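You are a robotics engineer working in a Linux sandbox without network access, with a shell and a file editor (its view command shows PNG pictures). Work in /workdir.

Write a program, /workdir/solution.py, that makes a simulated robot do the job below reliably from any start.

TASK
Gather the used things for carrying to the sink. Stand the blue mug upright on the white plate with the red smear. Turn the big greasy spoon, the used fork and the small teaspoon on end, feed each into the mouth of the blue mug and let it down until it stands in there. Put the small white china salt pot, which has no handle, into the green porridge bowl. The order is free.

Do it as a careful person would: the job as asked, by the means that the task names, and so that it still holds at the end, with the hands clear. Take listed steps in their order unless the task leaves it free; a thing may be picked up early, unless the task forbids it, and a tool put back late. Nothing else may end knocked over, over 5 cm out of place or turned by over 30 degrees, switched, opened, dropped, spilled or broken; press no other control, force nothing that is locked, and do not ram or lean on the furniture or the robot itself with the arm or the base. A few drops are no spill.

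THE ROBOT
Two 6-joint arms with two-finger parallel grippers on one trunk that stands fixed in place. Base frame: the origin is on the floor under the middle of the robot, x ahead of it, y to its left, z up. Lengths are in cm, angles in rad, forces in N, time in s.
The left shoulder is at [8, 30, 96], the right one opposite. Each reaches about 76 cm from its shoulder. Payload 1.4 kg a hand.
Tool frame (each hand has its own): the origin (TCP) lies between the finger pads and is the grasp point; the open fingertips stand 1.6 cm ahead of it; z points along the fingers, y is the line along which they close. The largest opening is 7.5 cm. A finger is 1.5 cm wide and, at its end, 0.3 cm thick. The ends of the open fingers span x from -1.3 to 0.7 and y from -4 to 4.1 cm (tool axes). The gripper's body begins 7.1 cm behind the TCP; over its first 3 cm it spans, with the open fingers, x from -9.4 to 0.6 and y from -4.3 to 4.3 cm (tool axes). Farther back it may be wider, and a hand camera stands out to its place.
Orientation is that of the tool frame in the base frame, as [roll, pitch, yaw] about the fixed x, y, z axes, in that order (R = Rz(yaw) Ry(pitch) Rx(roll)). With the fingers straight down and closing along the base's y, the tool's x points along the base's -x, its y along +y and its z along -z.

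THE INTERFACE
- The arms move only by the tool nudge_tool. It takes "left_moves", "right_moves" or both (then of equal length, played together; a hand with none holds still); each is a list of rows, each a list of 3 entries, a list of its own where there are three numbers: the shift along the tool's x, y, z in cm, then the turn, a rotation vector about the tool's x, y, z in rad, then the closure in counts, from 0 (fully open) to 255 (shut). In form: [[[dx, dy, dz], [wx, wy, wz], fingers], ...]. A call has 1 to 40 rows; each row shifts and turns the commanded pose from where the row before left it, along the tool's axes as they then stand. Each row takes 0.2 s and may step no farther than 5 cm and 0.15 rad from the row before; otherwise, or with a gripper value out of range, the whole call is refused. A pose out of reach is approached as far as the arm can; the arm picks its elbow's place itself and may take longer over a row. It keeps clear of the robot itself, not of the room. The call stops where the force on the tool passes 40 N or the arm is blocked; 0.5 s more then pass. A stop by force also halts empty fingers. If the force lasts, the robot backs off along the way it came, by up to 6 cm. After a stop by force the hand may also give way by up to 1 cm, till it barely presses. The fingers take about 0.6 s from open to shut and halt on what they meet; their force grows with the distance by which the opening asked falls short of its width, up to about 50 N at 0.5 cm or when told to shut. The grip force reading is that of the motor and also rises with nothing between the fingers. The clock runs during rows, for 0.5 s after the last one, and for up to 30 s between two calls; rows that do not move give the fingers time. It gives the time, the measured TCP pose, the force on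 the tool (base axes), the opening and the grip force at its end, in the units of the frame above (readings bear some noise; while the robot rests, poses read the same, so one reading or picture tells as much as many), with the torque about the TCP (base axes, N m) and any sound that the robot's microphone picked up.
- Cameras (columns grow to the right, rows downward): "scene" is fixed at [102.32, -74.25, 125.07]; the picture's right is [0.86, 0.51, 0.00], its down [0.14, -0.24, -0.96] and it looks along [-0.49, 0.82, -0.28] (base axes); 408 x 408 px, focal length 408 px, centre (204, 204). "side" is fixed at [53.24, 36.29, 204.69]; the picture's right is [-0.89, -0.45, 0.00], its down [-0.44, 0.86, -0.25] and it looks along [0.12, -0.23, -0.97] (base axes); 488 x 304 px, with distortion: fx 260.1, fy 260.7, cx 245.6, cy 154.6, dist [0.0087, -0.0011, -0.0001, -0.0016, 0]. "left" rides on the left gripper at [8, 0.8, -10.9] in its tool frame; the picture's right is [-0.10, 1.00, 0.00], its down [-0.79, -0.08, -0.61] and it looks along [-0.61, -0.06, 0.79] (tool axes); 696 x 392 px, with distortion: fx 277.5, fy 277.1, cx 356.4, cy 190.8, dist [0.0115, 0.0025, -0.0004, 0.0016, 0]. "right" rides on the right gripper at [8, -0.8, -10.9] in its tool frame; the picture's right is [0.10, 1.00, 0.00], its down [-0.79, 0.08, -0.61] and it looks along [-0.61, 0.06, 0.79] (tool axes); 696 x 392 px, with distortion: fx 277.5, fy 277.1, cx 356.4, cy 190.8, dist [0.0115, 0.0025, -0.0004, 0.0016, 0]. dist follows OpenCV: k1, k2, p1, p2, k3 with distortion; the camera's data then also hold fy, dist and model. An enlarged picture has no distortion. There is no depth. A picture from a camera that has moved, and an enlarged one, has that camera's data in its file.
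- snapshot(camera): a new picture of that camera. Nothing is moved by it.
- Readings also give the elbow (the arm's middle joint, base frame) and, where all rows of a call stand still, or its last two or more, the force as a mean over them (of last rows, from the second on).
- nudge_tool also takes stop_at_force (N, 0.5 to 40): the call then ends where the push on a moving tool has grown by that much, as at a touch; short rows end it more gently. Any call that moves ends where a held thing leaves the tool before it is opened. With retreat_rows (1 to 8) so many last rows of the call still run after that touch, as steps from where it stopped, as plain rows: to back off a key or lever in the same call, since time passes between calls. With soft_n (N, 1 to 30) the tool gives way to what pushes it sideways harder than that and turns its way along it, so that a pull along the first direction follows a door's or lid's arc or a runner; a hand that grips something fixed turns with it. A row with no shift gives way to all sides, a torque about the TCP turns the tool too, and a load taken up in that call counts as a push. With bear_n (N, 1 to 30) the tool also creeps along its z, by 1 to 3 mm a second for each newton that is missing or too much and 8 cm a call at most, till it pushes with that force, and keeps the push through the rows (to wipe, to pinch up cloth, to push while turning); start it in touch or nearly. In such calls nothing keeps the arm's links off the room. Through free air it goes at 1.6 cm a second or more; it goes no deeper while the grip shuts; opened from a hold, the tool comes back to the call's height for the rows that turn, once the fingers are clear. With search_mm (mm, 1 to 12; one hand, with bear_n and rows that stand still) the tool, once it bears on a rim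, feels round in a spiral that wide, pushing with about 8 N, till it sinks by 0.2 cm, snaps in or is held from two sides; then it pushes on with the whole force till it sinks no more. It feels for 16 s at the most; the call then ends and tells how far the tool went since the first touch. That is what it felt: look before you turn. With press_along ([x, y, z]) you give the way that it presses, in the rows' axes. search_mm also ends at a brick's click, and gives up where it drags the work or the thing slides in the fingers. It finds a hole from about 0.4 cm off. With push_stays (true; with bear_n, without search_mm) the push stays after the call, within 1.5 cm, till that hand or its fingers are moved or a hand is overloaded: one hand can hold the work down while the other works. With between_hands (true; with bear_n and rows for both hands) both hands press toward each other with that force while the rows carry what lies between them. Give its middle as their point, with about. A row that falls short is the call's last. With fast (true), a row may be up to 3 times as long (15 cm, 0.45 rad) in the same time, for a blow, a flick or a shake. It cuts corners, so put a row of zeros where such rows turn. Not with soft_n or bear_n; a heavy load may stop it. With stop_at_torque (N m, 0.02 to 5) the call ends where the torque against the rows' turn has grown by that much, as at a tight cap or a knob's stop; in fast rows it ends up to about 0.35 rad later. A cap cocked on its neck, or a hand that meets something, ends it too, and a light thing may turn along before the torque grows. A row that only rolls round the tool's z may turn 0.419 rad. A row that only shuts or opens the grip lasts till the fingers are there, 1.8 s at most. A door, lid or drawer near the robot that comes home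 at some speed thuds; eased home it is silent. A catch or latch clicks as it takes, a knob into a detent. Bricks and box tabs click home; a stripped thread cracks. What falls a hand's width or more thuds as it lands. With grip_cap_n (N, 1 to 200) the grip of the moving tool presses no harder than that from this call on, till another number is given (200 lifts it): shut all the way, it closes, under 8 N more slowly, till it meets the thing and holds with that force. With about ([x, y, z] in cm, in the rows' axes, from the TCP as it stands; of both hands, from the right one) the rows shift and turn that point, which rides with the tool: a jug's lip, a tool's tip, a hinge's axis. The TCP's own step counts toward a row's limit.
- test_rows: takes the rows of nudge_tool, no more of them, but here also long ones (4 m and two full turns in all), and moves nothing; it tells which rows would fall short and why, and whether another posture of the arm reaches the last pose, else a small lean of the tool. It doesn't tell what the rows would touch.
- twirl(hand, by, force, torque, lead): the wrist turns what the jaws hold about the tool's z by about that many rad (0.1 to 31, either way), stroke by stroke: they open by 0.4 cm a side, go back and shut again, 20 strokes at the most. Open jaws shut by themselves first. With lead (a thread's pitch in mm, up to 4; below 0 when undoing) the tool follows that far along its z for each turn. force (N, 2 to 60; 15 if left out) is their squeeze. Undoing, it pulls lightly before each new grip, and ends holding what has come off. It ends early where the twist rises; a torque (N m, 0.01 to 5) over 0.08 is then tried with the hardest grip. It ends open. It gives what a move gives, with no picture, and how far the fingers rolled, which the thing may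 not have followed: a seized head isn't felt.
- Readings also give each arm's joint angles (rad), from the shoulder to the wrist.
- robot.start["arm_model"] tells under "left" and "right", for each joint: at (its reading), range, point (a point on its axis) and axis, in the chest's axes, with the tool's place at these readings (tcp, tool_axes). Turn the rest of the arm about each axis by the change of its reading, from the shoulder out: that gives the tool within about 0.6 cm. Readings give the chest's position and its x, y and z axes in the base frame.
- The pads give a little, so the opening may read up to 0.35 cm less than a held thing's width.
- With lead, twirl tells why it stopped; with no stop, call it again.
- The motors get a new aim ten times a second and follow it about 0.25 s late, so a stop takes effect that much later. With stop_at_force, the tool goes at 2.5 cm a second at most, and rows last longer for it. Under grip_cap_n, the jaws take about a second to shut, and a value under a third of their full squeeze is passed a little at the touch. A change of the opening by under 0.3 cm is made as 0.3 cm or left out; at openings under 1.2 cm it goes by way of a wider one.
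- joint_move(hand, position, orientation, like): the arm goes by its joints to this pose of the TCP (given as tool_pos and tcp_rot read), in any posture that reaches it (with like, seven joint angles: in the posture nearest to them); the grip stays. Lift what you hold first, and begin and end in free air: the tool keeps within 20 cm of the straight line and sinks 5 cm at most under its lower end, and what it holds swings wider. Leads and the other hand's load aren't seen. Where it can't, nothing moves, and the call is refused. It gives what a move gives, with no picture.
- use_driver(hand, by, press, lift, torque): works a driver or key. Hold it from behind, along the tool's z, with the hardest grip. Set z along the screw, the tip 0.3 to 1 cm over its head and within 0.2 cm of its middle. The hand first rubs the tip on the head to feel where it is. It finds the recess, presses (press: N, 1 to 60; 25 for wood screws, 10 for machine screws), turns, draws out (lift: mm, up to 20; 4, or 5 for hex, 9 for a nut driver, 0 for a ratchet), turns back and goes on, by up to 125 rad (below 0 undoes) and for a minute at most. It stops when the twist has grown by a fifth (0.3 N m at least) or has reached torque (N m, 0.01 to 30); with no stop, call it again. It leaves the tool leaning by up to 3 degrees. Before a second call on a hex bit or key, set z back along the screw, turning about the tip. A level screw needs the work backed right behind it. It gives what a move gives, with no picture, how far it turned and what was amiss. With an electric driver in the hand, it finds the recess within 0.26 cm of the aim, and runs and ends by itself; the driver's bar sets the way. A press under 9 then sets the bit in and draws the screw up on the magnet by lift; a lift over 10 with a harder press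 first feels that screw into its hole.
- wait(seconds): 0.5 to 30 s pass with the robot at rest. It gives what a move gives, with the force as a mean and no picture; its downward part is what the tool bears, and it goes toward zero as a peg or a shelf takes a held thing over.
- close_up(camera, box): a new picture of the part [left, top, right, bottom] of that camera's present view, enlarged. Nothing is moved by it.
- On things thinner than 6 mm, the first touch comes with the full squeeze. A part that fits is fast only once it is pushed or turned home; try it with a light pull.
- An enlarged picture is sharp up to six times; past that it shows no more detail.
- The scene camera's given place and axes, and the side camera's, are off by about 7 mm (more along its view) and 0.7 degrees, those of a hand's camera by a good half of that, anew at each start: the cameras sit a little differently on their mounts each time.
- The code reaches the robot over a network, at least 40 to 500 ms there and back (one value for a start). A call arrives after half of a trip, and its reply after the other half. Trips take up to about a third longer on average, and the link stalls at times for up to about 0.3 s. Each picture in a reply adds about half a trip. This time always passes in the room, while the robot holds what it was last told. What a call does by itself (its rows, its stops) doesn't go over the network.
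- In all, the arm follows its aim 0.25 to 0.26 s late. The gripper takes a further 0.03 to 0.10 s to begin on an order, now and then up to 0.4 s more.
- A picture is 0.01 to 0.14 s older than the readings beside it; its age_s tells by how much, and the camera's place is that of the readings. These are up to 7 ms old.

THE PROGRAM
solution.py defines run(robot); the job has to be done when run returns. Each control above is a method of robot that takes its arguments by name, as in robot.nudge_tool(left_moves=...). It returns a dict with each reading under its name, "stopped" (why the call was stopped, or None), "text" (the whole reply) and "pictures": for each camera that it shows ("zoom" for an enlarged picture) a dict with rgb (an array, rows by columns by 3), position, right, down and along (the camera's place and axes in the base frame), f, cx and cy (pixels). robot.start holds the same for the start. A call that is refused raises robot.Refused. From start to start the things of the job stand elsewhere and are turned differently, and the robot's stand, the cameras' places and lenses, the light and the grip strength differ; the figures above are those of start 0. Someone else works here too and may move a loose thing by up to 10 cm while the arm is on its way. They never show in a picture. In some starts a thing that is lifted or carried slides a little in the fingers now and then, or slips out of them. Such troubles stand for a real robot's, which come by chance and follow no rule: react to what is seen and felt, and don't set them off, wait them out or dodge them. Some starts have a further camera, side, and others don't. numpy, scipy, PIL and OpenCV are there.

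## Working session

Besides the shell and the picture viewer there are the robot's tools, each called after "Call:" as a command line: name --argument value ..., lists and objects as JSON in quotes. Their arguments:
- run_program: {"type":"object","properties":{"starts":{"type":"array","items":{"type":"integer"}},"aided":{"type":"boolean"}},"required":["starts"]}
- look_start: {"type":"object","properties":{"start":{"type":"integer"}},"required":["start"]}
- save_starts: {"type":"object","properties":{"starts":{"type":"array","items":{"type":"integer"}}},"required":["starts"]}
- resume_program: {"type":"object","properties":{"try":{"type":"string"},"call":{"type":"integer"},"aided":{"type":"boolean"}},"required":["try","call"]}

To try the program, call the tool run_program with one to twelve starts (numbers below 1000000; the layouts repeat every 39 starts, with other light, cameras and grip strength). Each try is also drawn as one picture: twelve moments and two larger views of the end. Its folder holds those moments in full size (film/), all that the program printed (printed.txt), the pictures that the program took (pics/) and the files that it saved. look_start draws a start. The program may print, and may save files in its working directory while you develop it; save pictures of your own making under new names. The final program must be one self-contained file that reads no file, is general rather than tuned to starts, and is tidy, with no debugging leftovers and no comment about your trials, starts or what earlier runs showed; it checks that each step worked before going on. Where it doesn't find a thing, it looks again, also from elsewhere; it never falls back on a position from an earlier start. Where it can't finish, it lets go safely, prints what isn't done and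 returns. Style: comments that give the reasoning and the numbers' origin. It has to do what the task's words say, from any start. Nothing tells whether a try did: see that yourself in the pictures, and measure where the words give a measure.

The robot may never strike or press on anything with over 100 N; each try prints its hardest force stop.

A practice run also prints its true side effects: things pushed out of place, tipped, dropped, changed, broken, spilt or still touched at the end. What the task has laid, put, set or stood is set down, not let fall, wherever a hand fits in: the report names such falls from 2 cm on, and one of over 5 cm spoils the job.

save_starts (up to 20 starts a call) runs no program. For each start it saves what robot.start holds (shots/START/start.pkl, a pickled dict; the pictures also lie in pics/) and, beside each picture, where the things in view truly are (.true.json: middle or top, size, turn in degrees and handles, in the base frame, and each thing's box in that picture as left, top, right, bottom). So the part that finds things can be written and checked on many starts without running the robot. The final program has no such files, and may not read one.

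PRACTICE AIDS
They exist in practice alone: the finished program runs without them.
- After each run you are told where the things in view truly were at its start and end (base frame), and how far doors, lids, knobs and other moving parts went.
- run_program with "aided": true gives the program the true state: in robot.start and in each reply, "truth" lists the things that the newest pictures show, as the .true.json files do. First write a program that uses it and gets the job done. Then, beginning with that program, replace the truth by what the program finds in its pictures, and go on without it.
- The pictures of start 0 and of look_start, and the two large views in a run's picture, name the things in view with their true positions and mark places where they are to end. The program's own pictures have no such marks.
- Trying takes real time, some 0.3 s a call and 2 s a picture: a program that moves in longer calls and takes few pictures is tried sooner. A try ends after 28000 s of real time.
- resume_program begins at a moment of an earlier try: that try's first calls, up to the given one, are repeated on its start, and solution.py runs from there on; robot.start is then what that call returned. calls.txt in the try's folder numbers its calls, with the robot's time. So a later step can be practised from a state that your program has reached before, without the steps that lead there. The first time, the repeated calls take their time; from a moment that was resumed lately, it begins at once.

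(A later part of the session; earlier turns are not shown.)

```bash
cd /workdir && wc -l parts/*.py && ls dev runs && cat dev/build.sh && cat dev/exp7.py && cat dev/wrap.py
```

```text
  142 parts/10_geometry.py
  261 parts/20_arm.py
  341 parts/30_view.py
  284 parts/40_things.py
   86 parts/50_plan.py
  366 parts/60_world.py
  130 parts/70_holds.py
  159 parts/80_job.py
  221 parts/90_run.py
 1990 total
dev:
build.sh
common.py
e.py
exp2.py
exp3.py
exp4.py
exp5.py
exp6.py
exp7.py
fit0.py
gauge.pkl
gauge2.pkl
gauge3.pkl
kin0.py
lg
m.png
m0.png
m1.png
m2.png
m3.png
mock.py
mont.py
moved.py
o0.txt
o1
o1.txt
o2
p1.py
p2.py
rect.py
reg0.py
rp.py
sol.py
sub.py
t1.py
t_a.py
t_b.py
t_cal.py
t_edges.py
t_fing.py
t_fing2.py
t_fing3.py
t_gauge.py
t_gauge2.py
t_gauge3.py
t_gauge4.py
t_j.py
t_plan.py
t_pot.py
t_show.py
t_start.py
t_track.py
tape.py
wrap.py

runs:
003_start1
004_start1
004_start13
005_start1
005_start24
006_start0
006_start22
006_start26
007_start0
007_start22
007_start26
008_start12
008_start26
008_start38
008_start4
008_start7
009_start26
010_start26
011_start26
011_start4
012_start41
012_start49
012_start50
012_start51
012_start61
012_start77
013_start51
#!/bin/bash
# build.sh [experiment file]: joins the parts; with an experiment, adds the recorder and it
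cd /workdir
cat parts/*.py > dev/sol.py
if [ -n "$1" ]; then cat parts/*.py dev/wrap.py dev/$1 > solution.py; else cp dev/sol.py solution.py; fi



# ======== development wrapper ========
import pickle, time, traceback, os
LOG = open('log.txt', 'w', buffering=1)
np.set_printoptions(suppress=True, linewidth=200)
def log(*a):
    print(*[np.round(x, 2) if isinstance(x, (float, np.ndarray, np.floating)) else x for x in a], file=LOG)
class Recorder:
    def __init__(self, robot, drop=(), start=None, offset=0):
        self.robot, self.Refused, self.tape, self.truth, self.offset = robot, robot.Refused, [], {}, offset
        start = start or robot.start
        self.start = dict(start, offset=offset); self.start['pictures'] = {k: v for k, v in start['pictures'].items() if k not in drop}
        self.note(robot.start)
    def note(self, r):
        for t in r.get('truth') or []: self.truth[t['name']] = t
    def __getattr__(self, name):
        def call(**k):
            try: r = getattr(self.robot, name)(**k)
            except self.Refused as e:
                log('   REFUSED', name, e); self.tape.append((name, k, {})); raise
            self.tape.append((name, k, r)); self.note(r)
            odd = [l[:150] for l in r['text'].split('\n') if ':' not in l[:24] and 'joints allow' not in l and name == 'nudge_tool']
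            if odd or r['stopped']: log('   !!', self.n(), r['stopped'], odd)
            return r
        return call
    def n(self): return len(self.tape) + self.offset
    def save(self):
        for _, _, r in self.tape:
            for p in r.get('pictures', {}).values(): p['rgb'] = cv2.imencode('.png', p['rgb'])[1]
        pickle.dump((self.start, self.tape), open('tape.pkl', 'wb'))
ALL = {t.name: t for t in VESSELS + CUTLERY}
NAMES = {MUG:'used mug',PLATE:'used side plate',BOWL:'porridge bowl',POT:'china salt pot',COFFEE:'mug of coffee',SPOON:'greasy spoon',FORK:'used fork',TEASPOON:'teaspoon'}
def ps(p): return '[%.2f %.2f %.2f y%.0f t%.1f]' % (*p.p, np.degrees(p.yaw), np.degrees(p.tilt))
def fmt(x):
    if isinstance(x, Pose): return ps(x) if x.p.ndim == 1 else 'poses'
    if hasattr(x, 'name'): return x.name
    if isinstance(x, type): return x.__name__
    if isinstance(x, (tuple, list)): return '(' + ' '.join(fmt(y) for y in x[:6]) + ')'
    if isinstance(x, dict): return '{' + ' '.join(fmt(k) + ':' + fmt(v) for k, v in x.items()) + '}'
    if isinstance(x, (float, np.floating)): return '%.2f' % x
    if isinstance(x, np.ndarray): return str(np.round(x, 2)) if x.size < 10 else 'arr'
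    if isinstance(x, View): return x.source.name[:2]
    if isinstance(x, (int, str, bool, np.bool_)) or x is None: return str(x)
    return type(x).__name__
DEPTH = [0]; REC = [None]
def traced(cls, *names, after=None):
    for name in names:
        def make(f, name):
            def g(self, *a, **k):
                d = '  ' * DEPTH[0]; DEPTH[0] += 1; n0 = REC[0].n()
                try: r = f(self, *a, **k)
                except Setback as e:
                    log(d + '%d %s%s SETBACK %s' % (n0, name, fmt(a), e)); raise
                finally: DEPTH[0] -= 1
                log(d + '%d-%d %s%s%s %s' % (n0, REC[0].n(), name, fmt(a), '' if r is None else ' -> ' + fmt(r), after(self, *a) if after else ''))
                return r
            return g
        if hasattr(cls, name): setattr(cls, name, make(getattr(cls, name), name))
def checkpoint(w, tag=''):
    skip = ('link', 'arms', 'cameras', 'places')
    def enc(x):
        if isinstance(x, Pose): return ('P', np.array(x.p), np.array(x.R))
        if isinstance(x, (Vessel, Cutlery)): return ('T', x.name)
        if isinstance(x, type): return ('C', x.__name__)
        if isinstance(x, dict): return ('D', [(enc(k), enc(v)) for k, v in x.items()])
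        if isinstance(x, (list, set)): return ('L' if isinstance(x, list) else 'S', [enc(v) for v in x])
        return ('V', x)
    st = dict(w=enc({k: v for k, v in vars(w).items() if k not in skip}), start=REC[0].start, n=REC[0].n(), readings={k: v for k, v in w.link.readings.items() if k != 'pictures'},
              src={s.name: enc({k: v for k, v in vars(s).items() if k not in ('link', 'overview')}) for s in w.arms + w.cameras})
    pickle.dump(st, open('ck_%d.pkl' % REC[0].n(), 'wb')); log('CHECKPOINT', REC[0].n(), tag)
def restore(robot, path):
    st = pickle.load(open(path, 'rb'))
    def dec(x):
        return {'P': lambda: Pose(x[1], x[2]), 'T': lambda: ALL[x[1]], 'C': lambda: globals()[x[1]], 'D': lambda: {dec(k): dec(v) for k, v in x[1]}, 'L': lambda: [dec(v) for v in x[1]], 'S': lambda: {dec(v) for v in x[1]}, 'V': lambda: x[1]}[x[0]]()
    REC[0] = rec = Recorder(robot, start=st['start'], offset=st['n']); w = Job(rec); vars(w).update(dec(st['w']))
    for s in w.arms + w.cameras: vars(s).update(dec(st['src'][s.name]))
    w.link.readings = st['readings']
    return w
MID = {MUG: (1.9, 0, 4.72), COFFEE: (1.9, 0, 4.72), PLATE: (0, 0, 1), BOWL: (0, 0, 3.4), POT: (0, 0, 3.7), FORK: (0, 0, 1.1), SPOON: (0, 0, .9), TEASPOON: (0, 0, .7)}
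def truth_of(thing, pose=None):
    t = REC[0].truth.get(NAMES[thing])
    if t and pose: return 'ERR %s y%s t%s' % ((pose(np.array([MID[thing]]))[0] - t['centre']).round(1), t['yaw'], t.get('tilt'))
    return '' if not t else 'TRUE %s y%s t%s' % (t['centre'], t['yaw'], t.get('tilt'))
traced(Arm, 'touch_down', after=lambda s, *a: 'at %s gap %.2f' % (ps(s.pose), s.gap))
traced(Arm, 'settle', after=lambda s, goal, *a: 'off %s %.1f' % ((s.pose.p - goal.p).round(2), np.degrees(norm((s.pose.inv() * goal).turn()))))
traced(Job, 'plan_grasp', 'plan_draw', 'take_hold', 'draw_mug_nearer', 'find_in_mug', 'finish', 'plan_slide', 'plan_rest', 'pick_up', 'put_in', 'lay_aside', 'seek', 'watch', 'withdraw', 'recover')
traced(Job, 'plan_homing')
traced(Job, 'survey', after=lambda s: fmt(s.poses) + ' missing ' + fmt(list(s.missing)))
traced(Job, 'lower', after=lambda s, arm, *a: 'gap %.2f' % arm.gap)
LAST = [0]
def _presence(shape, pose, views, f=presence):
    LAST[0] = r = f(shape, pose, views)
    if not QUIET[0]: log('  ' * DEPTH[0] + 'presence', shape.name, ps(pose), r, ' '.join('%s:%.2f' % (v.source.name[:2], f(shape, pose, [v])) for v in views) if len(views) < 5 else '', truth_of(shape, pose))
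    return r
presence = _presence; QUIET = [0]
traced(Job, 'measure_load', after=lambda s, arm, v: 'grasp p%s r%s gap %.2f' % (arm.grasp.p.round(2), np.degrees(arm.grasp.turn()).round(), arm.gap))
def _bring(self, thing, misses, f=Job.bring):
    checkpoint(self, thing.name); f(self, thing, misses)
    log('BROUGHT', thing.name, self.is_home(thing), 't', self.link.readings['t'], truth_of(thing), )
Job.bring = _bring
_print = print
def print(*a, **k):
    _print(*a, **k)
    if not k: _print('PRINT', *a, file=LOG)
_run = run
def run(robot):
    t0 = time.time()
    try:
        if RESUME: restore(robot, RESUME).work()
        else:
            REC[0] = Recorder(robot, drop=DROP); _run(REC[0])
    except Exception:
        log(traceback.format_exc()); _print('CRASH')
    log('END', REC[0].n(), 'calls', time.time() - t0, 's real', time.process_time(), 's cpu'); REC[0].save()
RESUME, DROP = None, ()
```

```bash
cd /workdir && cat parts/00*.py parts/10_geometry.py parts/20_arm.py 2>/dev/null
```

```text
"""Gathers the used things: mug onto the plate, cutlery into the mug, salt pot into the bowl.

Lengths are in cm, angles in rad, forces in N. The sizes of the hand and of the things were
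measured in enlarged pictures.
"""
import cv2
import numpy as np
from scipy import fft, ndimage
from scipy.optimize import least_squares
from scipy.sparse.csgraph import dijkstra
from scipy.spatial import ConvexHull
from scipy.spatial.transform import Rotation

COUNTER = 90.0  # Height of the worktop. Touch, not this figure, ends each way down.
UP = np.array([0.0, 0.0, 1.0])
RANDOM = np.random.default_rng(1)


class Setback(Exception):
    """A step did not work out; looking again and trying anew may cure it."""


# --------------------------------------------------------------------------------------------
# Geometry. Poses and points may carry leading axes, so that many are handled at once.
# --------------------------------------------------------------------------------------------

def rot(axis, angle):
    """Rotation matrices about the x (0), y (1) or z (2) axis."""
    angle = np.asarray(angle, float)
    j, k = (axis + 1) % 3, (axis + 2) % 3
    R = np.zeros(angle.shape + (3, 3))
    R[..., axis, axis] = 1
    R[..., j, j] = R[..., k, k] = np.cos(angle)
    R[..., k, j], R[..., j, k] = np.sin(angle), -np.sin(angle)
    return R


def vec(*parts):
    return np.stack(np.broadcast_arrays(*parts), -1).astype(float)


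def norm(v):
    return np.sqrt((v * v).sum(-1))


def bearing(v):
    return np.arctan2(v[..., 1], v[..., 0])


def wrap(angle):
    return (angle + np.pi) % (2 * np.pi) - np.pi


def circle(radius, z=0.0, count=36):
    angle = np.linspace(0, 2 * np.pi, count + 1)
    return vec(radius * np.cos(angle), radius * np.sin(angle), z)


def grid(*axes):
    """All combinations of the given values, one array for each axis."""
    return [a.ravel() for a in np.meshgrid(*axes, indexing="ij")]


def subdivide(line, step):
    """Evenly spaced points along a polyline."""
    line = np.asarray(line, float)
    run = np.r_[0, np.cumsum(norm(np.diff(line, axis=0)))]
    at = np.linspace(0, run[-1], int(run[-1] / step) + 2)
    return vec(*[np.interp(at, run, column) for column in line.T])


def segments(*lines):
    """The pieces of some polylines, as pairs of points."""
    return np.concatenate([np.stack([line[:-1], line[1:]], 1) for line in lines])


class Pose:
    def __init__(self, p=(0, 0, 0), R=np.eye(3)):
        p, R = np.asarray(p, float), np.asarray(R, float)
        shape = np.broadcast_shapes(p.shape[:-1], R.shape[:-2])
        self.p, self.R = np.broadcast_to(p, shape + (3,)), np.broadcast_to(R, shape + (3, 3))

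    @staticmethod
    def of(v):
        """From a shift and a rotation vector."""
        return Pose(v[..., :3], Rotation.from_rotvec(v[..., 3:]).as_matrix())

    def __mul__(self, other):
        return Pose(self.p + (self.R @ other.p[..., None])[..., 0], self.R @ other.R)

    def __call__(self, points):
        return points @ np.swapaxes(self.R, -1, -2) + self.p[..., None, :]

    def __getitem__(self, index):
        return Pose(self.p[index], self.R[index])

    def inv(self):
        back = np.swapaxes(self.R, -1, -2)
        return Pose(-(back @ self.p[..., None])[..., 0], back)

    def shifted(self, by):
        return Pose(self.p + by, self.R)

    def turn(self):
        return Rotation.from_matrix(np.array(self.R)).as_rotvec()

    def towards(self, goal, share):
        """Poses on the straight way to another one."""
        share = np.asarray(share)[..., None]
        turn = Rotation.from_rotvec(share * (self.inv() * goal).turn()).as_matrix()
        return Pose(self.p + share * (goal.p - self.p), self.R @ turn)

    @property
    def yaw(self):
        return bearing(self.R[..., 0])

    @property
    def tilt(self):
        return np.arccos(np.clip(self.R[..., 2, 2], -1, 1))


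def standing(xy, z=COUNTER, yaw=0.0):
    xy = np.asarray(xy)
    return Pose(vec(xy[..., 0], xy[..., 1], z), rot(2, yaw))


def pointing(yaw, tilt):
    """Tool axes with level jaws, the fingers raised from straight down toward a bearing."""
    return rot(2, yaw) @ rot(1, np.pi - np.asarray(tilt))


def carry_balls(pose, balls):
    """Balls are rows of x, y, z, radius. They stand in for bodies in tests of clearance."""
    centres = pose(balls[:, :3])
    radii = np.broadcast_to(balls[:, 3:], centres.shape[:-1] + (1,))
    return np.concatenate([centres, radii], -1)


def ball_distance(points, balls):
    squares = ((points ** 2).sum(-1)[..., None] - 2 * points @ balls[:, :3].T
               + (balls[:, :3] ** 2).sum(-1))
    return (np.sqrt(np.maximum(squares, 0)) - balls[:, 3]).min(-1)


# --------------------------------------------------------------------------------------------
# The arms
# --------------------------------------------------------------------------------------------

# Link sizes and joint ranges are those of robot.start["arm_model"], without its idle joint.
SHOULDER_OUT, UPPER_ARM, FOREARM, WRIST, FOREARM_BEND = 2.0, 26.4, 25.23, 7.4, 0.24
WRIST_TO_TCP = np.array([4.4, 0.0, 16.63])
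JOINT_LOW = np.array([-2.58, -1.535, 0.035, -1.535, 0.035, -2.059])
JOINT_HIGH = np.array([3.01, 2.059, 3.054, 1.535, 3.106, 2.059])
# Friction leaves each joint up to half a degree behind its command. About half of that is
# added in the direction of travel; all of it would make small corrections overshoot.
FRICTION_LAG = np.radians([0.08, 0.3, 0.22, 0.25, 0.2, 0.15])
FULL_GAP = 7.5

# One finger (y counts from its pad) and the rest of the hand, as balls in the tool frame.
FINGER_TIP = np.array([[0.2, 0.15, 1.35, 0.3], [-0.8, 0.15, 1.35, 0.3], [0.2, 0.4, -0.3, 0.5],
                       [-1.9, 0.4, -0.3, 0.5], [0.2, 0.8, -2.2, 0.8], [-3.0, 0.7, -2.2, 0.8]])
FINGER_ROOT = np.array([[x, 1.3, -5.0, 1.4] for x in (-0.1, -3.0, -5.9, -8.7)])
HAND_BODY = np.array([[x, y, -7.9, 1.7] for x in (-0.9, -4.4, -8.2) for y in (-3.0, 0.0, 3.0)]
                     + [[-4.4, 0, z, 3.3] for z in (-11, -15, -19)]
                     + [[x, 0, -12.0, 0.9] for x in (1.5, 4.0, 6.0)]
                     + [[8.9, y, -11.8, 1.6] for y in (-1.0, 1.0)])
PADS = np.array([[-0.3, side, z] for side in (1, -1) for z in (1.4, 0.6, -0.2, -1.0, -1.8)])
TIP_COUNT, LINK_COUNT = 2 * len(FINGER_TIP), 10


def hand_balls(gap):
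    """The hand at an opening; the first TIP_COUNT balls are the ends of the fingers."""
    return np.vstack([(part + [0, gap / 2, 0, 0]) * [1, side, 1, 1]
                      for part in (FINGER_TIP, FINGER_ROOT) for side in (1, -1)] + [HAND_BODY])


def picture_pose(picture):
    axes = np.stack([picture["right"], picture["down"], picture["along"]], 1)
    return Pose(picture["position"], Rotation.from_matrix(axes).as_matrix())


class Link:
    """The robot's controls, and its latest readings."""

    def __init__(self, robot):
        self.robot, self.readings = robot, robot.start

    def call(self, control, **arguments):
        try:
            reply = getattr(self.robot, control)(**arguments)
        except self.robot.Refused as refusal:
            raise Setback(f"{control} was refused: {refusal}")
        if "t" in reply:
            self.readings = reply
        return reply


class Arm:
    """Kinematics and motion of one arm.

    "Read" poses are those that the motors report. The hand is truly up to several degrees off
    them, mostly by constant amounts; fk and ik allow for that once `error` has been fitted.
    """

    # Expected size of the errors: joint zeros, then shift and turn of the hand and of the base.
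    ERROR_SIZE = np.r_[np.radians([0.4, 0.8, 1, 2.2, 1.8, 1.8]), 0.12, 0.1, 0.2, np.radians([0.5] * 3),
                       0.7, 0.4, 0.4, np.radians([0.5, 1, 0.1])]

    def __init__(self, link, name):
        self.link, self.name = link, name
        start = link.readings
        model = start["arm_model"][name]
        self.sign = np.sign(model["axis"][0][2])  # The two arms mirror each other.
        self.base = np.add(start["chest position"], model["point"][0][:2] + model["point"][1][2:])
        self.given_mount = self.read_pose.inv() * picture_pose(start["pictures"][name])
        self.mount = self.given_mount
        self.set_error(np.zeros(18))
        self.heading = np.zeros(6)  # The way each joint last moved.
        self.closure = 0
        self.load = self.hold = self.grasp = None  # The thing in the jaws, how, and its pose there.
        self.overview = View(self, start["pictures"][name])

    def set_error(self, error):
        self.error, self.twist = error, Pose.of(error[6:12])
        self.stand = Pose(self.base) * Pose.of(error[12:]) * Pose(-self.base)

    def reading(self, what):
        return self.link.readings[f"{self.name}_{what}"]

    @property
    def read_pose(self):
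        turn = Rotation.from_euler("xyz", self.reading("tcp_rot"))
        return Pose(self.reading("tool_pos"), turn.as_matrix())

    @property
    def joints(self):
        return self.read_ik(self.read_pose)[0]

    @property
    def pose(self):
        return self.fk(self.joints)

    @property
    def gap(self):
        return self.reading("finger_gap")

    def chain(self, q):
        """Shoulder, elbow, the wrist's pitch joint and its centre, and the axes before the roll."""
        yaw = self.sign * q[..., 0]
        out = vec(np.cos(yaw), np.sin(yaw), 0)
        pitch = q[..., 1:4].sum(-1)
        points = [self.base + SHOULDER_OUT * out]
        for length, angle in ((UPPER_ARM, q[..., 1]),
                              (FOREARM, q[..., 1] + q[..., 2] - FOREARM_BEND), (WRIST, pitch)):
            angle = np.asarray(angle)[..., None]
            points.append(points[-1] + length * (np.sin(angle) * out + np.cos(angle) * UP))
        return points, rot(2, yaw) @ rot(1, pitch) @ rot(0, self.sign * (q[..., 4] - np.pi / 2))

    def read_fk(self, q):
        points, R = self.chain(q)
        R = R @ rot(2, self.sign * q[..., 5])
        return Pose(points[-1] + R @ WRIST_TO_TCP, R)

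    def read_ik(self, pose, offset=0.0):
        """Joint angles, and their least distance from a limit (below 0: out of reach)."""
        wrist = pose.p - pose.R @ WRIST_TO_TCP - self.base
        yaw = bearing(wrist)
        R = rot(2, -yaw) @ pose.R
        pitch = wrap(np.arctan2(R[..., 0, 2], R[..., 2, 2]) - 2) + 2
        out = norm(wrist[..., :2]) - SHOULDER_OUT - WRIST * np.sin(pitch)
        up = wrist[..., 2] - WRIST * np.cos(pitch)
        cosine = (out ** 2 + up ** 2 - UPPER_ARM ** 2 - FOREARM ** 2) / (2 * UPPER_ARM * FOREARM)
        bend = np.arccos(np.clip(cosine, -1, 1))
        shoulder = np.arctan2(out, up) - np.arctan2(FOREARM * np.sin(bend),
                                                    UPPER_ARM + FOREARM * np.cos(bend))
        elbow = bend + FOREARM_BEND
        q = vec(self.sign * yaw, shoulder, elbow, pitch - shoulder - elbow,
                np.pi / 2 - self.sign * np.arcsin(np.clip(R[..., 1, 2], -1, 1)),
                self.sign * np.arctan2(R[..., 1, 0], R[..., 1, 1])) - offset
        # At full stretch the arm wanders, so its last 0.4 cm are left alone; 1 cm counts like 0.06 rad.
        return q, np.minimum(np.minimum(q - JOINT_LOW, JOINT_HIGH - q).min(-1), 0.75 * (0.97 - cosine))

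    def fk(self, q):
        return self.stand * self.read_fk(q + self.error[:6]) * self.twist

    def ik(self, pose):
        return self.read_ik(self.stand.inv() * pose * self.twist.inv(), self.error[:6])

    def camera_pose(self, given):
        return self.fk(self.read_ik(given * self.given_mount.inv())[0]) * self.mount

    def preview(self):
        """A view with the camera's present place, to work out what it would show."""
        self.overview.given = self.read_pose * self.given_mount
        self.overview.locate()
        return self.overview

    def balls(self, q, gap):
        """The hand, then LINK_COUNT balls for wrist and forearm, the last three for the upper arm."""
        (shoulder, elbow, pitch, centre), R = self.chain(q + self.error[:6])
        # The forearm is cranked: it leaves the elbow's housing 6 cm off the joint's axis.
        crank = elbow - 6 * (rot(2, self.sign * q[..., 0]) @ rot(1, q[..., 1] + q[..., 2]))[..., 0]
        links = [centre - 6.5 * R[..., 0], pitch, elbow]
        links += [crank + share * (pitch - crank) for share in (0.1, 0.33, 0.56, 0.78)]
        links += [shoulder + share * (elbow - shoulder) for share in (0.25, 0.5, 0.75)]
        links = self.stand(np.stack(links, -2))
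        links = np.concatenate([links, np.full(links.shape[:-1] + (1,), 4.5)], -1)
        return np.concatenate([carry_balls(self.fk(q), hand_balls(gap)), links], -2)

    def send(self, rows, **options):
        reply = self.link.call("nudge_tool", **{f"{self.name}_moves": rows}, **options)
        if reply["stopped"]:
            self.heading = np.zeros(6)
            raise Setback(f"the {self.name} arm was stopped: {reply['stopped']}")

    def follow(self, path, speed=3.5, **options):
        """Goes along a path of joint angles, at `speed` cm a row, easing in and out."""
        path = subdivide(np.vstack([self.joints, path]), 0.01)
        poses = self.read_fk(path)
        steps = poses[:-1].inv() * poses[1:]
        # A turn counts by a lever of 26 cm: 3.5 cm a row then keep it under the 0.15 rad allowed.
        effort = np.r_[0, np.cumsum(np.maximum(norm(steps.p), 26 * norm(steps.turn())))] / speed
        calls = int(effort[-1] / 35) + 1
        for call in range(calls):
            count = int(np.ceil(effort[-1] / calls))
            count += 2 if count > 2 else 0
            pace = np.minimum(np.minimum(np.arange(count), np.arange(count)[::-1]) + 1, 3)
            at = effort[-1] * (call + np.cumsum(pace) / max(pace.sum(), 1)) / calls
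            last = self.joints
            commands = [last + FRICTION_LAG * self.heading]
            for q in vec(*[np.interp(at, effort, column) for column in path.T]):
                self.heading = np.clip(self.heading + (q - last) / 0.0015, -1, 1)
                commands.append(q + FRICTION_LAG * self.heading)
                last = q
            poses = self.read_fk(np.array(commands + commands[-1:]))
            steps = poses[:-1].inv() * poses[1:]
            turns = steps.turn()
            turns *= np.minimum(1, 0.149 / np.maximum(norm(turns), 1e-9))[:, None]
            self.send([[p.tolist(), w.tolist(), self.closure] for p, w in zip(steps.p, turns)],
                      **options)

    def glide(self, goal, speed=1.5, **options):
        """Moves the tool along a straight line."""
        q, margin = self.ik(self.pose.towards(goal, np.linspace(0.05, 1, 20)))
        if margin.min() < -0.04:
            raise Setback(f"the {self.name} arm cannot reach along its way")
        self.follow(q, speed, **options)

    def settle(self, goal, within=0.2):
        """Corrects what friction and sag leave, till the readings show the hand at its goal."""
        for _ in range(7):
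            off = self.pose.inv() * goal
            if norm(off.p) < within and norm(off.turn()) < 0.1 * within:
                break
            # A joint that is nearly there is left alone, or it would only jump to the other side.
            q = self.ik(goal)[0]
            self.follow(np.where(np.abs(q - self.joints) > 0.0015, q, self.joints), 1.0)

    def move(self, goal, within=0.2):
        self.glide(goal, 1.0)
        self.settle(goal, within)

    def still(self, gap):
        self.closure = int(np.clip(round(255 * (1 - gap / FULL_GAP)), 0, 255))
        return [[0, 0, 0], [0, 0, 0], self.closure]

    def open_to(self, gap):
        self.send([self.still(gap), self.still(gap)])

    def grips(self):
        return self.hold.widths[0] < self.gap < self.hold.widths[1]

    def let_go(self):
        """Opens the jaws, and backs out the way they came."""
        hold = self.hold
        self.open_to(hold.opening)
        self.hold = None
        self.glide(self.pose.shifted(hold.way_out(self.pose)), 1.0)

    def touch_down(self, force, distance, then=()):
        """Sinks till it bears on something some way below, then moves the jaws to the given gaps."""
        rows = [[[0, 0, 0], [0, 0, 0], self.closure]] * int(4 + distance / 0.3)  # 1.6 cm/s in free air.
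        self.send(rows + [self.still(gap) for gap in then], bear_n=force,
                  press_along=(-UP @ self.pose.R).tolist())
        self.heading = np.zeros(6)


class FixedCamera:
    ERROR_SIZE = np.r_[0.5, 0.5, 0.9, np.radians([0.5] * 3)]  # As given for their mounts.

    def __init__(self, name, picture):
        self.name, self.error = name, np.zeros(6)
        self.overview = View(self, picture)

    def set_error(self, error):
        self.error = error

    def camera_pose(self, given):
        return given * Pose.of(self.error)

    def preview(self):
        self.overview.locate()
        return self.overview
```

```bash
cd /workdir && cat parts/30_view.py
```

```text
# --------------------------------------------------------------------------------------------
# Pictures, and fitting outlines to them
# --------------------------------------------------------------------------------------------

def blur(image, sigma):
    return cv2.GaussianBlur(image, (0, 0), sigma)


def sample(image, uv):
    """Image values at any points; zero outside."""
    flat = np.asarray(uv, np.float32).reshape(-1, 2)
    table = np.pad(flat, ((0, 256 - len(flat) % 256), (0, 0))).reshape(-1, 256, 2)
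    values = cv2.remap(image, table, None, cv2.INTER_LINEAR).reshape((-1,) + image.shape[2:])
    return values[:len(flat)].reshape(uv.shape[:-1] + image.shape[2:])


def slopes(image):
    return cv2.Sobel(image, -1, 1, 0, scale=0.125), cv2.Sobel(image, -1, 0, 1, scale=0.125)


def edge_field(image):
    """Sharp edges as strength (0 to 1) times cos and sin of twice their direction.

    Steel mirrors whatever is around it, so only its outline is dependable. The stone's
    speckles and its glare are soft: their slope survives a blur, and is taken off. What is
    left of them points every way and so averages to nothing along an outline.
    """
    image = 16 * np.sqrt(image.astype(np.float32))  # Evens out contrast in light and shade.
    gx, gy = slopes(blur(image, 0.6))
    field = np.dstack([(gy * gy - gx * gx).mean(2), -2 * (gx * gy).mean(2)])
    fine = np.sqrt(norm(field)) + 1e-3
    gx, gy = slopes(blur(image, 2.0))
    sharp = np.maximum(fine - 1.2 * np.sqrt((gx * gx + gy * gy).mean(2)), 0)
    grain = 1.5 + 2 * np.percentile(sharp[::3, ::3], 70)
    return field * (sharp ** 2 / (sharp ** 2 + grain ** 2) / fine ** 2)[..., None]


def tint(rgb, name):
    """Whether colours are of a kind. The limits are wide, as each camera has its own cast."""
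    r, g, b = np.moveaxis(rgb.astype(np.float32), -1, 0)
    top, low = np.maximum(np.maximum(r, g), b), np.minimum(np.minimum(r, g), b)
    if name == "blue":
        return (b > 1.8 * r + 10) & (b > 1.25 * g)
    if name == "green":
        return (g > 1.45 * r + 6) & (g > 1.08 * b)
    if name == "yellow":
        return (np.minimum(r, g) > 1.5 * b + 15) & (g > 0.75 * r)
    if name == "red":
        return (r > 1.08 * g) & (r > 1.05 * b) & (g > 50)
    if name == "vivid":
        return (top > 80) & (top > 1.6 * low)
    return (top > 85) & (top < 1.55 * low)  # White china, in light or shade.


class View:
    """A picture, undistorted, and how deep one can see at each pixel before the robot is in the way."""

    def __init__(self, source, picture):
        self.source, self.given, self.rgb = source, picture_pose(picture), picture["rgb"]
        self.focal = np.array([picture["f"], picture.get("fy", picture["f"])])
        self.centre = np.array([picture["cx"], picture["cy"]]) - 0.5
        self.depth = np.full(self.rgb.shape[:2], 1000, np.float32)
        if "dist" in picture:
            lens = np.r_[np.c_[np.diag(self.focal), self.centre], [[0, 0, 1]]]
            self.rgb, self.depth = (cv2.undistort(image, lens, np.array(picture["dist"], float))
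                                    for image in (self.rgb, self.depth))
        self.depth = cv2.erode(self.depth, np.ones((7, 7)), borderValue=0)
        self.vessels = {}  # Where china stood when the picture was taken; it hides things too.
        self.fields = {}
        self.doubt = 0.5  # How far the view may be off sideways, as the working hand has it.
        self.locate()

    @property
    def free(self):
        return (self.depth > 500).astype(np.uint8)

    def locate(self):
        self.pose = self.source.camera_pose(self.given)

    def project(self, points):
        local = (points - self.pose.p) @ self.pose.R
        uv = local[..., :2] / np.maximum(local[..., 2:], 0.5) * self.focal + self.centre
        return np.where(local[..., 2:] > 0.5, uv, -1e4)

    def rays(self, uv):
        flat = (uv - self.centre) / self.focal
        return vec(flat[..., 0], flat[..., 1], 1)

    def on_level(self, uv, z):
        rays = self.rays(uv) @ self.pose.R.T
        return self.pose.p + rays * (z - self.pose.p[2]) / np.minimum(rays[..., 2:], -1e-3)

    def scale(self, point):
        """Pixels to the centimetre at a point."""
        return self.focal[0] / np.maximum((point - self.pose.p) @ self.pose.R[:, 2], 0.5)

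    def may_show(self, points, radius):
        half = np.array(self.rgb.shape[1::-1]) / 2
        return (np.abs(self.project(points) - half) - half).max(-1) < 2 * radius * self.scale(points)

    def sees(self, points):
        return sample(self.depth, self.project(points)) > np.maximum((points - self.pose.p) @ self.pose.R[:, 2], 1)

    def shows(self, thing, points):
        """Like `sees`, but minds the walls of vessels other than the thing itself."""
        way = self.pose.p - points
        rays = points[:, None] + way[:, None] * np.minimum(np.arange(0, 45, 0.7) / norm(way)[:, None], 1)[..., None]
        seen = self.sees(points)
        for vessel, pose in self.vessels.items():
            if vessel is not thing:
                seen &= ~vessel.crossed_by(pose.inv()(rays))
        return seen

    def hide_hull(self, points, pad):
        uv = np.clip(self.project(points), -1e4, 1e4)
        if uv.min() > -1e4:
            hull = cv2.convexHull(uv.round().astype(np.int32))
            cv2.fillConvexPoly(self.depth, hull, 0)
            cv2.polylines(self.depth, [hull], True, 0, 2 * pad)

    def hide_balls(self, balls):
        drawn, scales = np.full_like(self.depth, 1000), self.scale(balls[:, :3])
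        for k in np.argsort(scales):
            uv, size = self.project(balls[k, :3]), scales[k] * (1.1 * balls[k, 3] + 0.45)
            if np.abs(uv).max() < 3000 and size < 400:
                cv2.circle(drawn, uv.round().astype(int).tolist(), int(size), self.focal[0] / scales[k], -1)
        self.depth = np.minimum(self.depth, drawn)

    def field(self, level):
        """The edge field, widened about twofold at each level for a wider capture."""
        if level not in self.fields:
            if level == 0:
                self.fields[0] = edge_field(self.rgb) * (self.depth > 0)[..., None]
            else:
                self.fields[level] = blur(self.field(0), 0.7 * 2 ** level) * 1.7 ** level
        return self.fields[level]

    def support(self, outline, poses, reach=0.0):
        """How well each piece of an outline lies on an edge, for each of the poses."""
        ends = self.project(poses(outline.reshape(-1, 3))).astype(np.float32)
        first, second = ends[..., 0::2, :], ends[..., 1::2, :]
        dx, dy = np.moveaxis(second - first, -1, 0)
        pixels = reach * self.scale(poses.p.reshape(-1, 3)[0])
        field = sample(self.field(int(np.clip(np.log2(pixels + 1e-3), 0, 4))), (first + second) / 2)
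        return (field[..., 0] * (dx * dx - dy * dy) + field[..., 1] * 2 * dx * dy) / (
            dx * dx + dy * dy + 1e-6)


def fit_outline(shape, pose, views, spread, frame=None, finest=0.05):
    """Moves a shape till its outline lies on the views' edges. Gives the pose and its score.

    `spread` says how far to search: three shifts and three turns in `frame`, which is the
    shape's own if not given. Each round tries a cloud of poses on edges that are widened to
    match, then halves the cloud. Where the views leave a choice, the smaller move wins.
    """
    spread, frame = np.asarray(spread, float), frame or pose
    lever = np.r_[1, 1, 1, [shape.size + norm(pose.p - frame.p)] * 3]
    count = min(50 * 2 ** np.count_nonzero(spread), 1000)
    move, reach = np.zeros(6), (spread * lever).max()
    while True:
        moves = move + RANDOM.uniform(-1, 1, (count, 6)) * np.minimum(spread, reach / lever)
        moves[0] = move
        poses = frame * Pose.of(moves) * (frame.inv() * pose)
        scores = score_outline(shape, poses, views, reach / 4)
        best = (scores - 0.015 * norm(moves / (spread + 1e-9)) ** 2).argmax()
        move, reach = moves[best], 0.55 * reach
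        if reach < finest:
            return poses[best], score_outline(shape, poses[[best]], views, finest / 2)[0]


def sightings(shape, pose, views):
    """For each view that shows a shape: the pieces of outline in sight, and their weight.

    Views with more detail count for more, and so do near ones, as their errors matter less.
    """
    for view in views:
        scale = view.scale(pose.p)
        if view.may_show(pose.p, shape.size):
            outline = shape.outline(pose.inv()(view.pose.p[None])[0])
            seen = view.shows(shape, pose(outline.mean(1)))
            if seen.mean() > 0.15:
                nearness = 80 / (40 + norm(view.pose.p - pose.p))
                yield view, outline[seen], min(scale / 10, 1.5) ** 2 * nearness * seen.mean()


def weighted(scores, weights):
    """A mean in which too little in sight counts against."""
    return sum(score * weight for score, weight in zip(scores, weights)) / max(sum(weights), 0.4)


def score_outline(shape, poses, views, reach=0.0):
    """Mean support over all that the views show of a shape near the first of the poses."""
    seen = list(sightings(shape, poses[0], views))
    return np.zeros(len(poses.p)) + weighted(
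        [view.support(outline, poses, reach).mean(-1) for view, outline, _ in seen], [s[2] for s in seen])


def presence(shape, pose, views):
    """Like the outline's score, but each view may be off by the 0.35 cm that calibration leaves."""
    steps = np.linspace(-0.35, 0.35, 15)
    seen, nudges = list(sightings(shape, pose, views)), vec(*grid(steps, steps), 0)
    return weighted([view.support(outline, pose.shifted(nudges @ view.pose.R.T)).mean(-1).max()
                     for view, outline, _ in seen], [s[2] for s in seen])


def track(shape, pose, views, spread, frame=None):
    """Fits a shape to a few views, and shifts these till they agree about it.

    Calibration can leave a view 1 cm off. A fit to such views would be blurred, or would turn
    the shape to please them all. So each view has its own say on where the shape is, across its
    line of sight, and they are weighed by how clear and how trusted they are.
    """
    pose = fit_outline(shape, pose, views, spread, frame, finest=0.3)[0]
    for width in (1.2, 0.4):
        steps = np.linspace(-width, width, 31)
        nudges, says = vec(*grid(steps, steps), 0), []
        for view, outline, weight in sightings(shape, pose, views):
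            shifts = nudges @ view.pose.R.T
            scores = view.support(outline, pose.shifted(shifts), width / 15).mean(-1) - 0.06 * norm(nudges) ** 2
            across = np.eye(3) - np.outer(view.pose.R[:, 2], view.pose.R[:, 2])
            says.append((view, across, shifts[scores.argmax()], min(weight, 1) * (scores.max() / view.doubt) ** 2))
        mean = np.linalg.solve(0.1 * np.eye(3) + sum(trust * across for _, across, _, trust in says),
                               np.zeros(3) + sum(trust * shift for _, _, shift, trust in says))
        for view, across, shift, _ in says:
            view.pose = view.pose.shifted(across @ mean - shift)
        pose = fit_outline(shape, pose.shifted(mean), views, width / 2 * np.array(spread), frame)[0]
    return pose, presence(shape, pose, views)


# --------------------------------------------------------------------------------------------
# Calibration on the stone's speckles
# --------------------------------------------------------------------------------------------

MAP_SCALE = 4  # Cells to the centimetre; a speckle is about 1 cm wide.
MAP_CORNER = np.array([-5.0, -110.0])  # The map holds all that the arms can reach.
MAP = np.dstack([np.mgrid[0:100 * MAP_SCALE, 0:220 * MAP_SCALE].transpose(1, 2, 0) / MAP_SCALE
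                 + MAP_CORNER, np.full((100 * MAP_SCALE, 220 * MAP_SCALE), COUNTER)])


def map_cell(points):
    """Column and row in the map."""
    return (points[..., 1::-1] - MAP_CORNER[::-1]) * MAP_SCALE


class Sheet:
    """Views from one place, laid flat on the worktop's plane and reduced to speckle contrast."""

    def __init__(self, views):
        self.view, self.pose = views[0], views[0].pose
        grey, self.valid = np.zeros(MAP.shape[:2], np.float32), np.zeros(MAP.shape[:2], bool)
        away = norm(MAP - self.pose.p)
        for view in views:
            uv = view.project(MAP)
            # Speckles need about 2.5 px/cm along the direction in which they are foreshortened.
            good = view.sees(MAP) & (
                view.scale(MAP) * (self.pose.p[2] - COUNTER) > 2.5 * away)
            flat = sample(blur(np.sqrt(view.rgb.mean(2, dtype=np.float32)), 1.0), uv)
            grey[good], self.valid = flat[good], self.valid | good
        inside = self.valid.astype(np.float32)
        band = blur(grey, 0.8) / (blur(inside, 0.8) + 1e-3) - blur(grey, 4) / (blur(inside, 4) + 1e-3)
        band *= inside
        self.contrast = band / np.sqrt(blur(band * band, 6) + 0.02)


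def match_sheets(a, b, reach):
    """Spots of the stone that both sheets show, as rays of their cameras; None if too few."""
    half, reach = 9, int(reach * MAP_SCALE)  # Patches of 4.5 cm hold a dozen speckles.
    both = cv2.erode((a.valid & b.valid).astype(np.uint8), np.ones((2 * half + 1,) * 2))
    edge = half + reach
    cells = np.argwhere(both[edge:-edge:7, edge:-edge:7]) * 7 + edge
    found = []
    for i, j in cells[RANDOM.permutation(len(cells))[:350]]:
        fit = cv2.matchTemplate(b.contrast[i - edge:i + edge + 1, j - edge:j + edge + 1],
                                a.contrast[i - half:i + half + 1, j - half:j + half + 1],
                                cv2.TM_CCOEFF_NORMED)
        k, m = np.unravel_index(fit.argmax(), fit.shape)
        if fit[k, m] > 0.6 and 0 < min(k, m) and max(k, m) < 2 * reach:
            around = np.array([fit[k - 1:k + 2, m], fit[k, m - 1:m + 2]])
            curve = around @ [-1, 2, -1]
            if curve.min() > 0.03:  # A straight edge fits anywhere along itself.
                peak = [k - reach, m - reach] + (around[:, 2] - around[:, 0]) / (2 * curve)
                found.append([MAP[i, j, :2], MAP[i, j, :2] + peak / MAP_SCALE])
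    if len(found) < 20:
        return None
    found = np.array(found)
    agree = cv2.findHomography(found[:, 0], found[:, 1], cv2.RANSAC, 0.25)[1]
    if agree is None or agree.sum() < max(20, 0.25 * len(found)):
        return None
    found = standing(found[agree[:, 0] > 0][:40]).p
    return [(sheet.view, sheet.pose.inv()(found[:, side])) for side, sheet in enumerate((a, b))]


def calibrate(groups):
    """Fits the errors of arms and cameras so that all views agree about the stone.

    Each group holds the views from one place. The first round has to catch errors of several
    degrees; the later ones match more exactly, on sheets that are by then nearly aligned.
    Gives the matched spots, which are sure to be bare worktop.
    """
    sources = list({group[0].source.name: group[0].source for group in groups}.values())
    sizes = np.concatenate([source.ERROR_SIZE for source in sources])
    cuts = np.cumsum([len(source.ERROR_SIZE) for source in sources])[:-1]

    def spots(errors):
        for source, error in zip(sources, np.split(errors * sizes, cuts)):
            source.set_error(error)
        for group in groups:
            group[0].locate()
        sides = []
        for side in zip(*matches):
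            eyes = np.concatenate([np.broadcast_to(v.pose.p, rays.shape) for v, rays in side])
            ways = np.concatenate([rays @ v.pose.R.T for v, rays in side])
            sides.append(eyes + ways * (COUNTER - eyes[:, 2:]) / ways[:, 2:])
        return sides

    def misfit(errors):
        # The model is good to some 0.1 cm, and spots of one pair of views err together,
        # hence the larger unit. The root softens wrong matches.
        first, second = spots(errors)
        off = (first - second)[:, :2] / 0.35
        return np.r_[(off / (1 + norm(off)[:, None] ** 2) ** 0.25).ravel(), errors]

    errors = np.concatenate([source.error for source in sources]) / sizes
    for reach in (6.0, 3.0, 1.0):
        sheets = [Sheet(group) for group in groups]
        coarse = np.array([sheet.valid[::8, ::8].ravel() for sheet in sheets], np.float32)
        overlap = coarse @ coarse.T - np.diag(coarse.sum(1))
        pairs = {(max(i, j), min(i, j)) for i, row in enumerate(overlap)
                 for j in np.argsort(-row)[:5] if row[j] > 40}
        matches = [match_sheets(sheets[i], sheets[j], reach) for i, j in sorted(pairs)]
        matches = [match for match in matches if match]
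        if len(matches) < 3:
            raise Setback("the cameras cannot be matched on the worktop")
        errors = least_squares(misfit, errors, max_nfev=12).x
        stone = spots(errors)
        for group in groups:
            for view in group:
                view.locate()
    return stone[0][norm(stone[0] - stone[1]) < 0.3]
```

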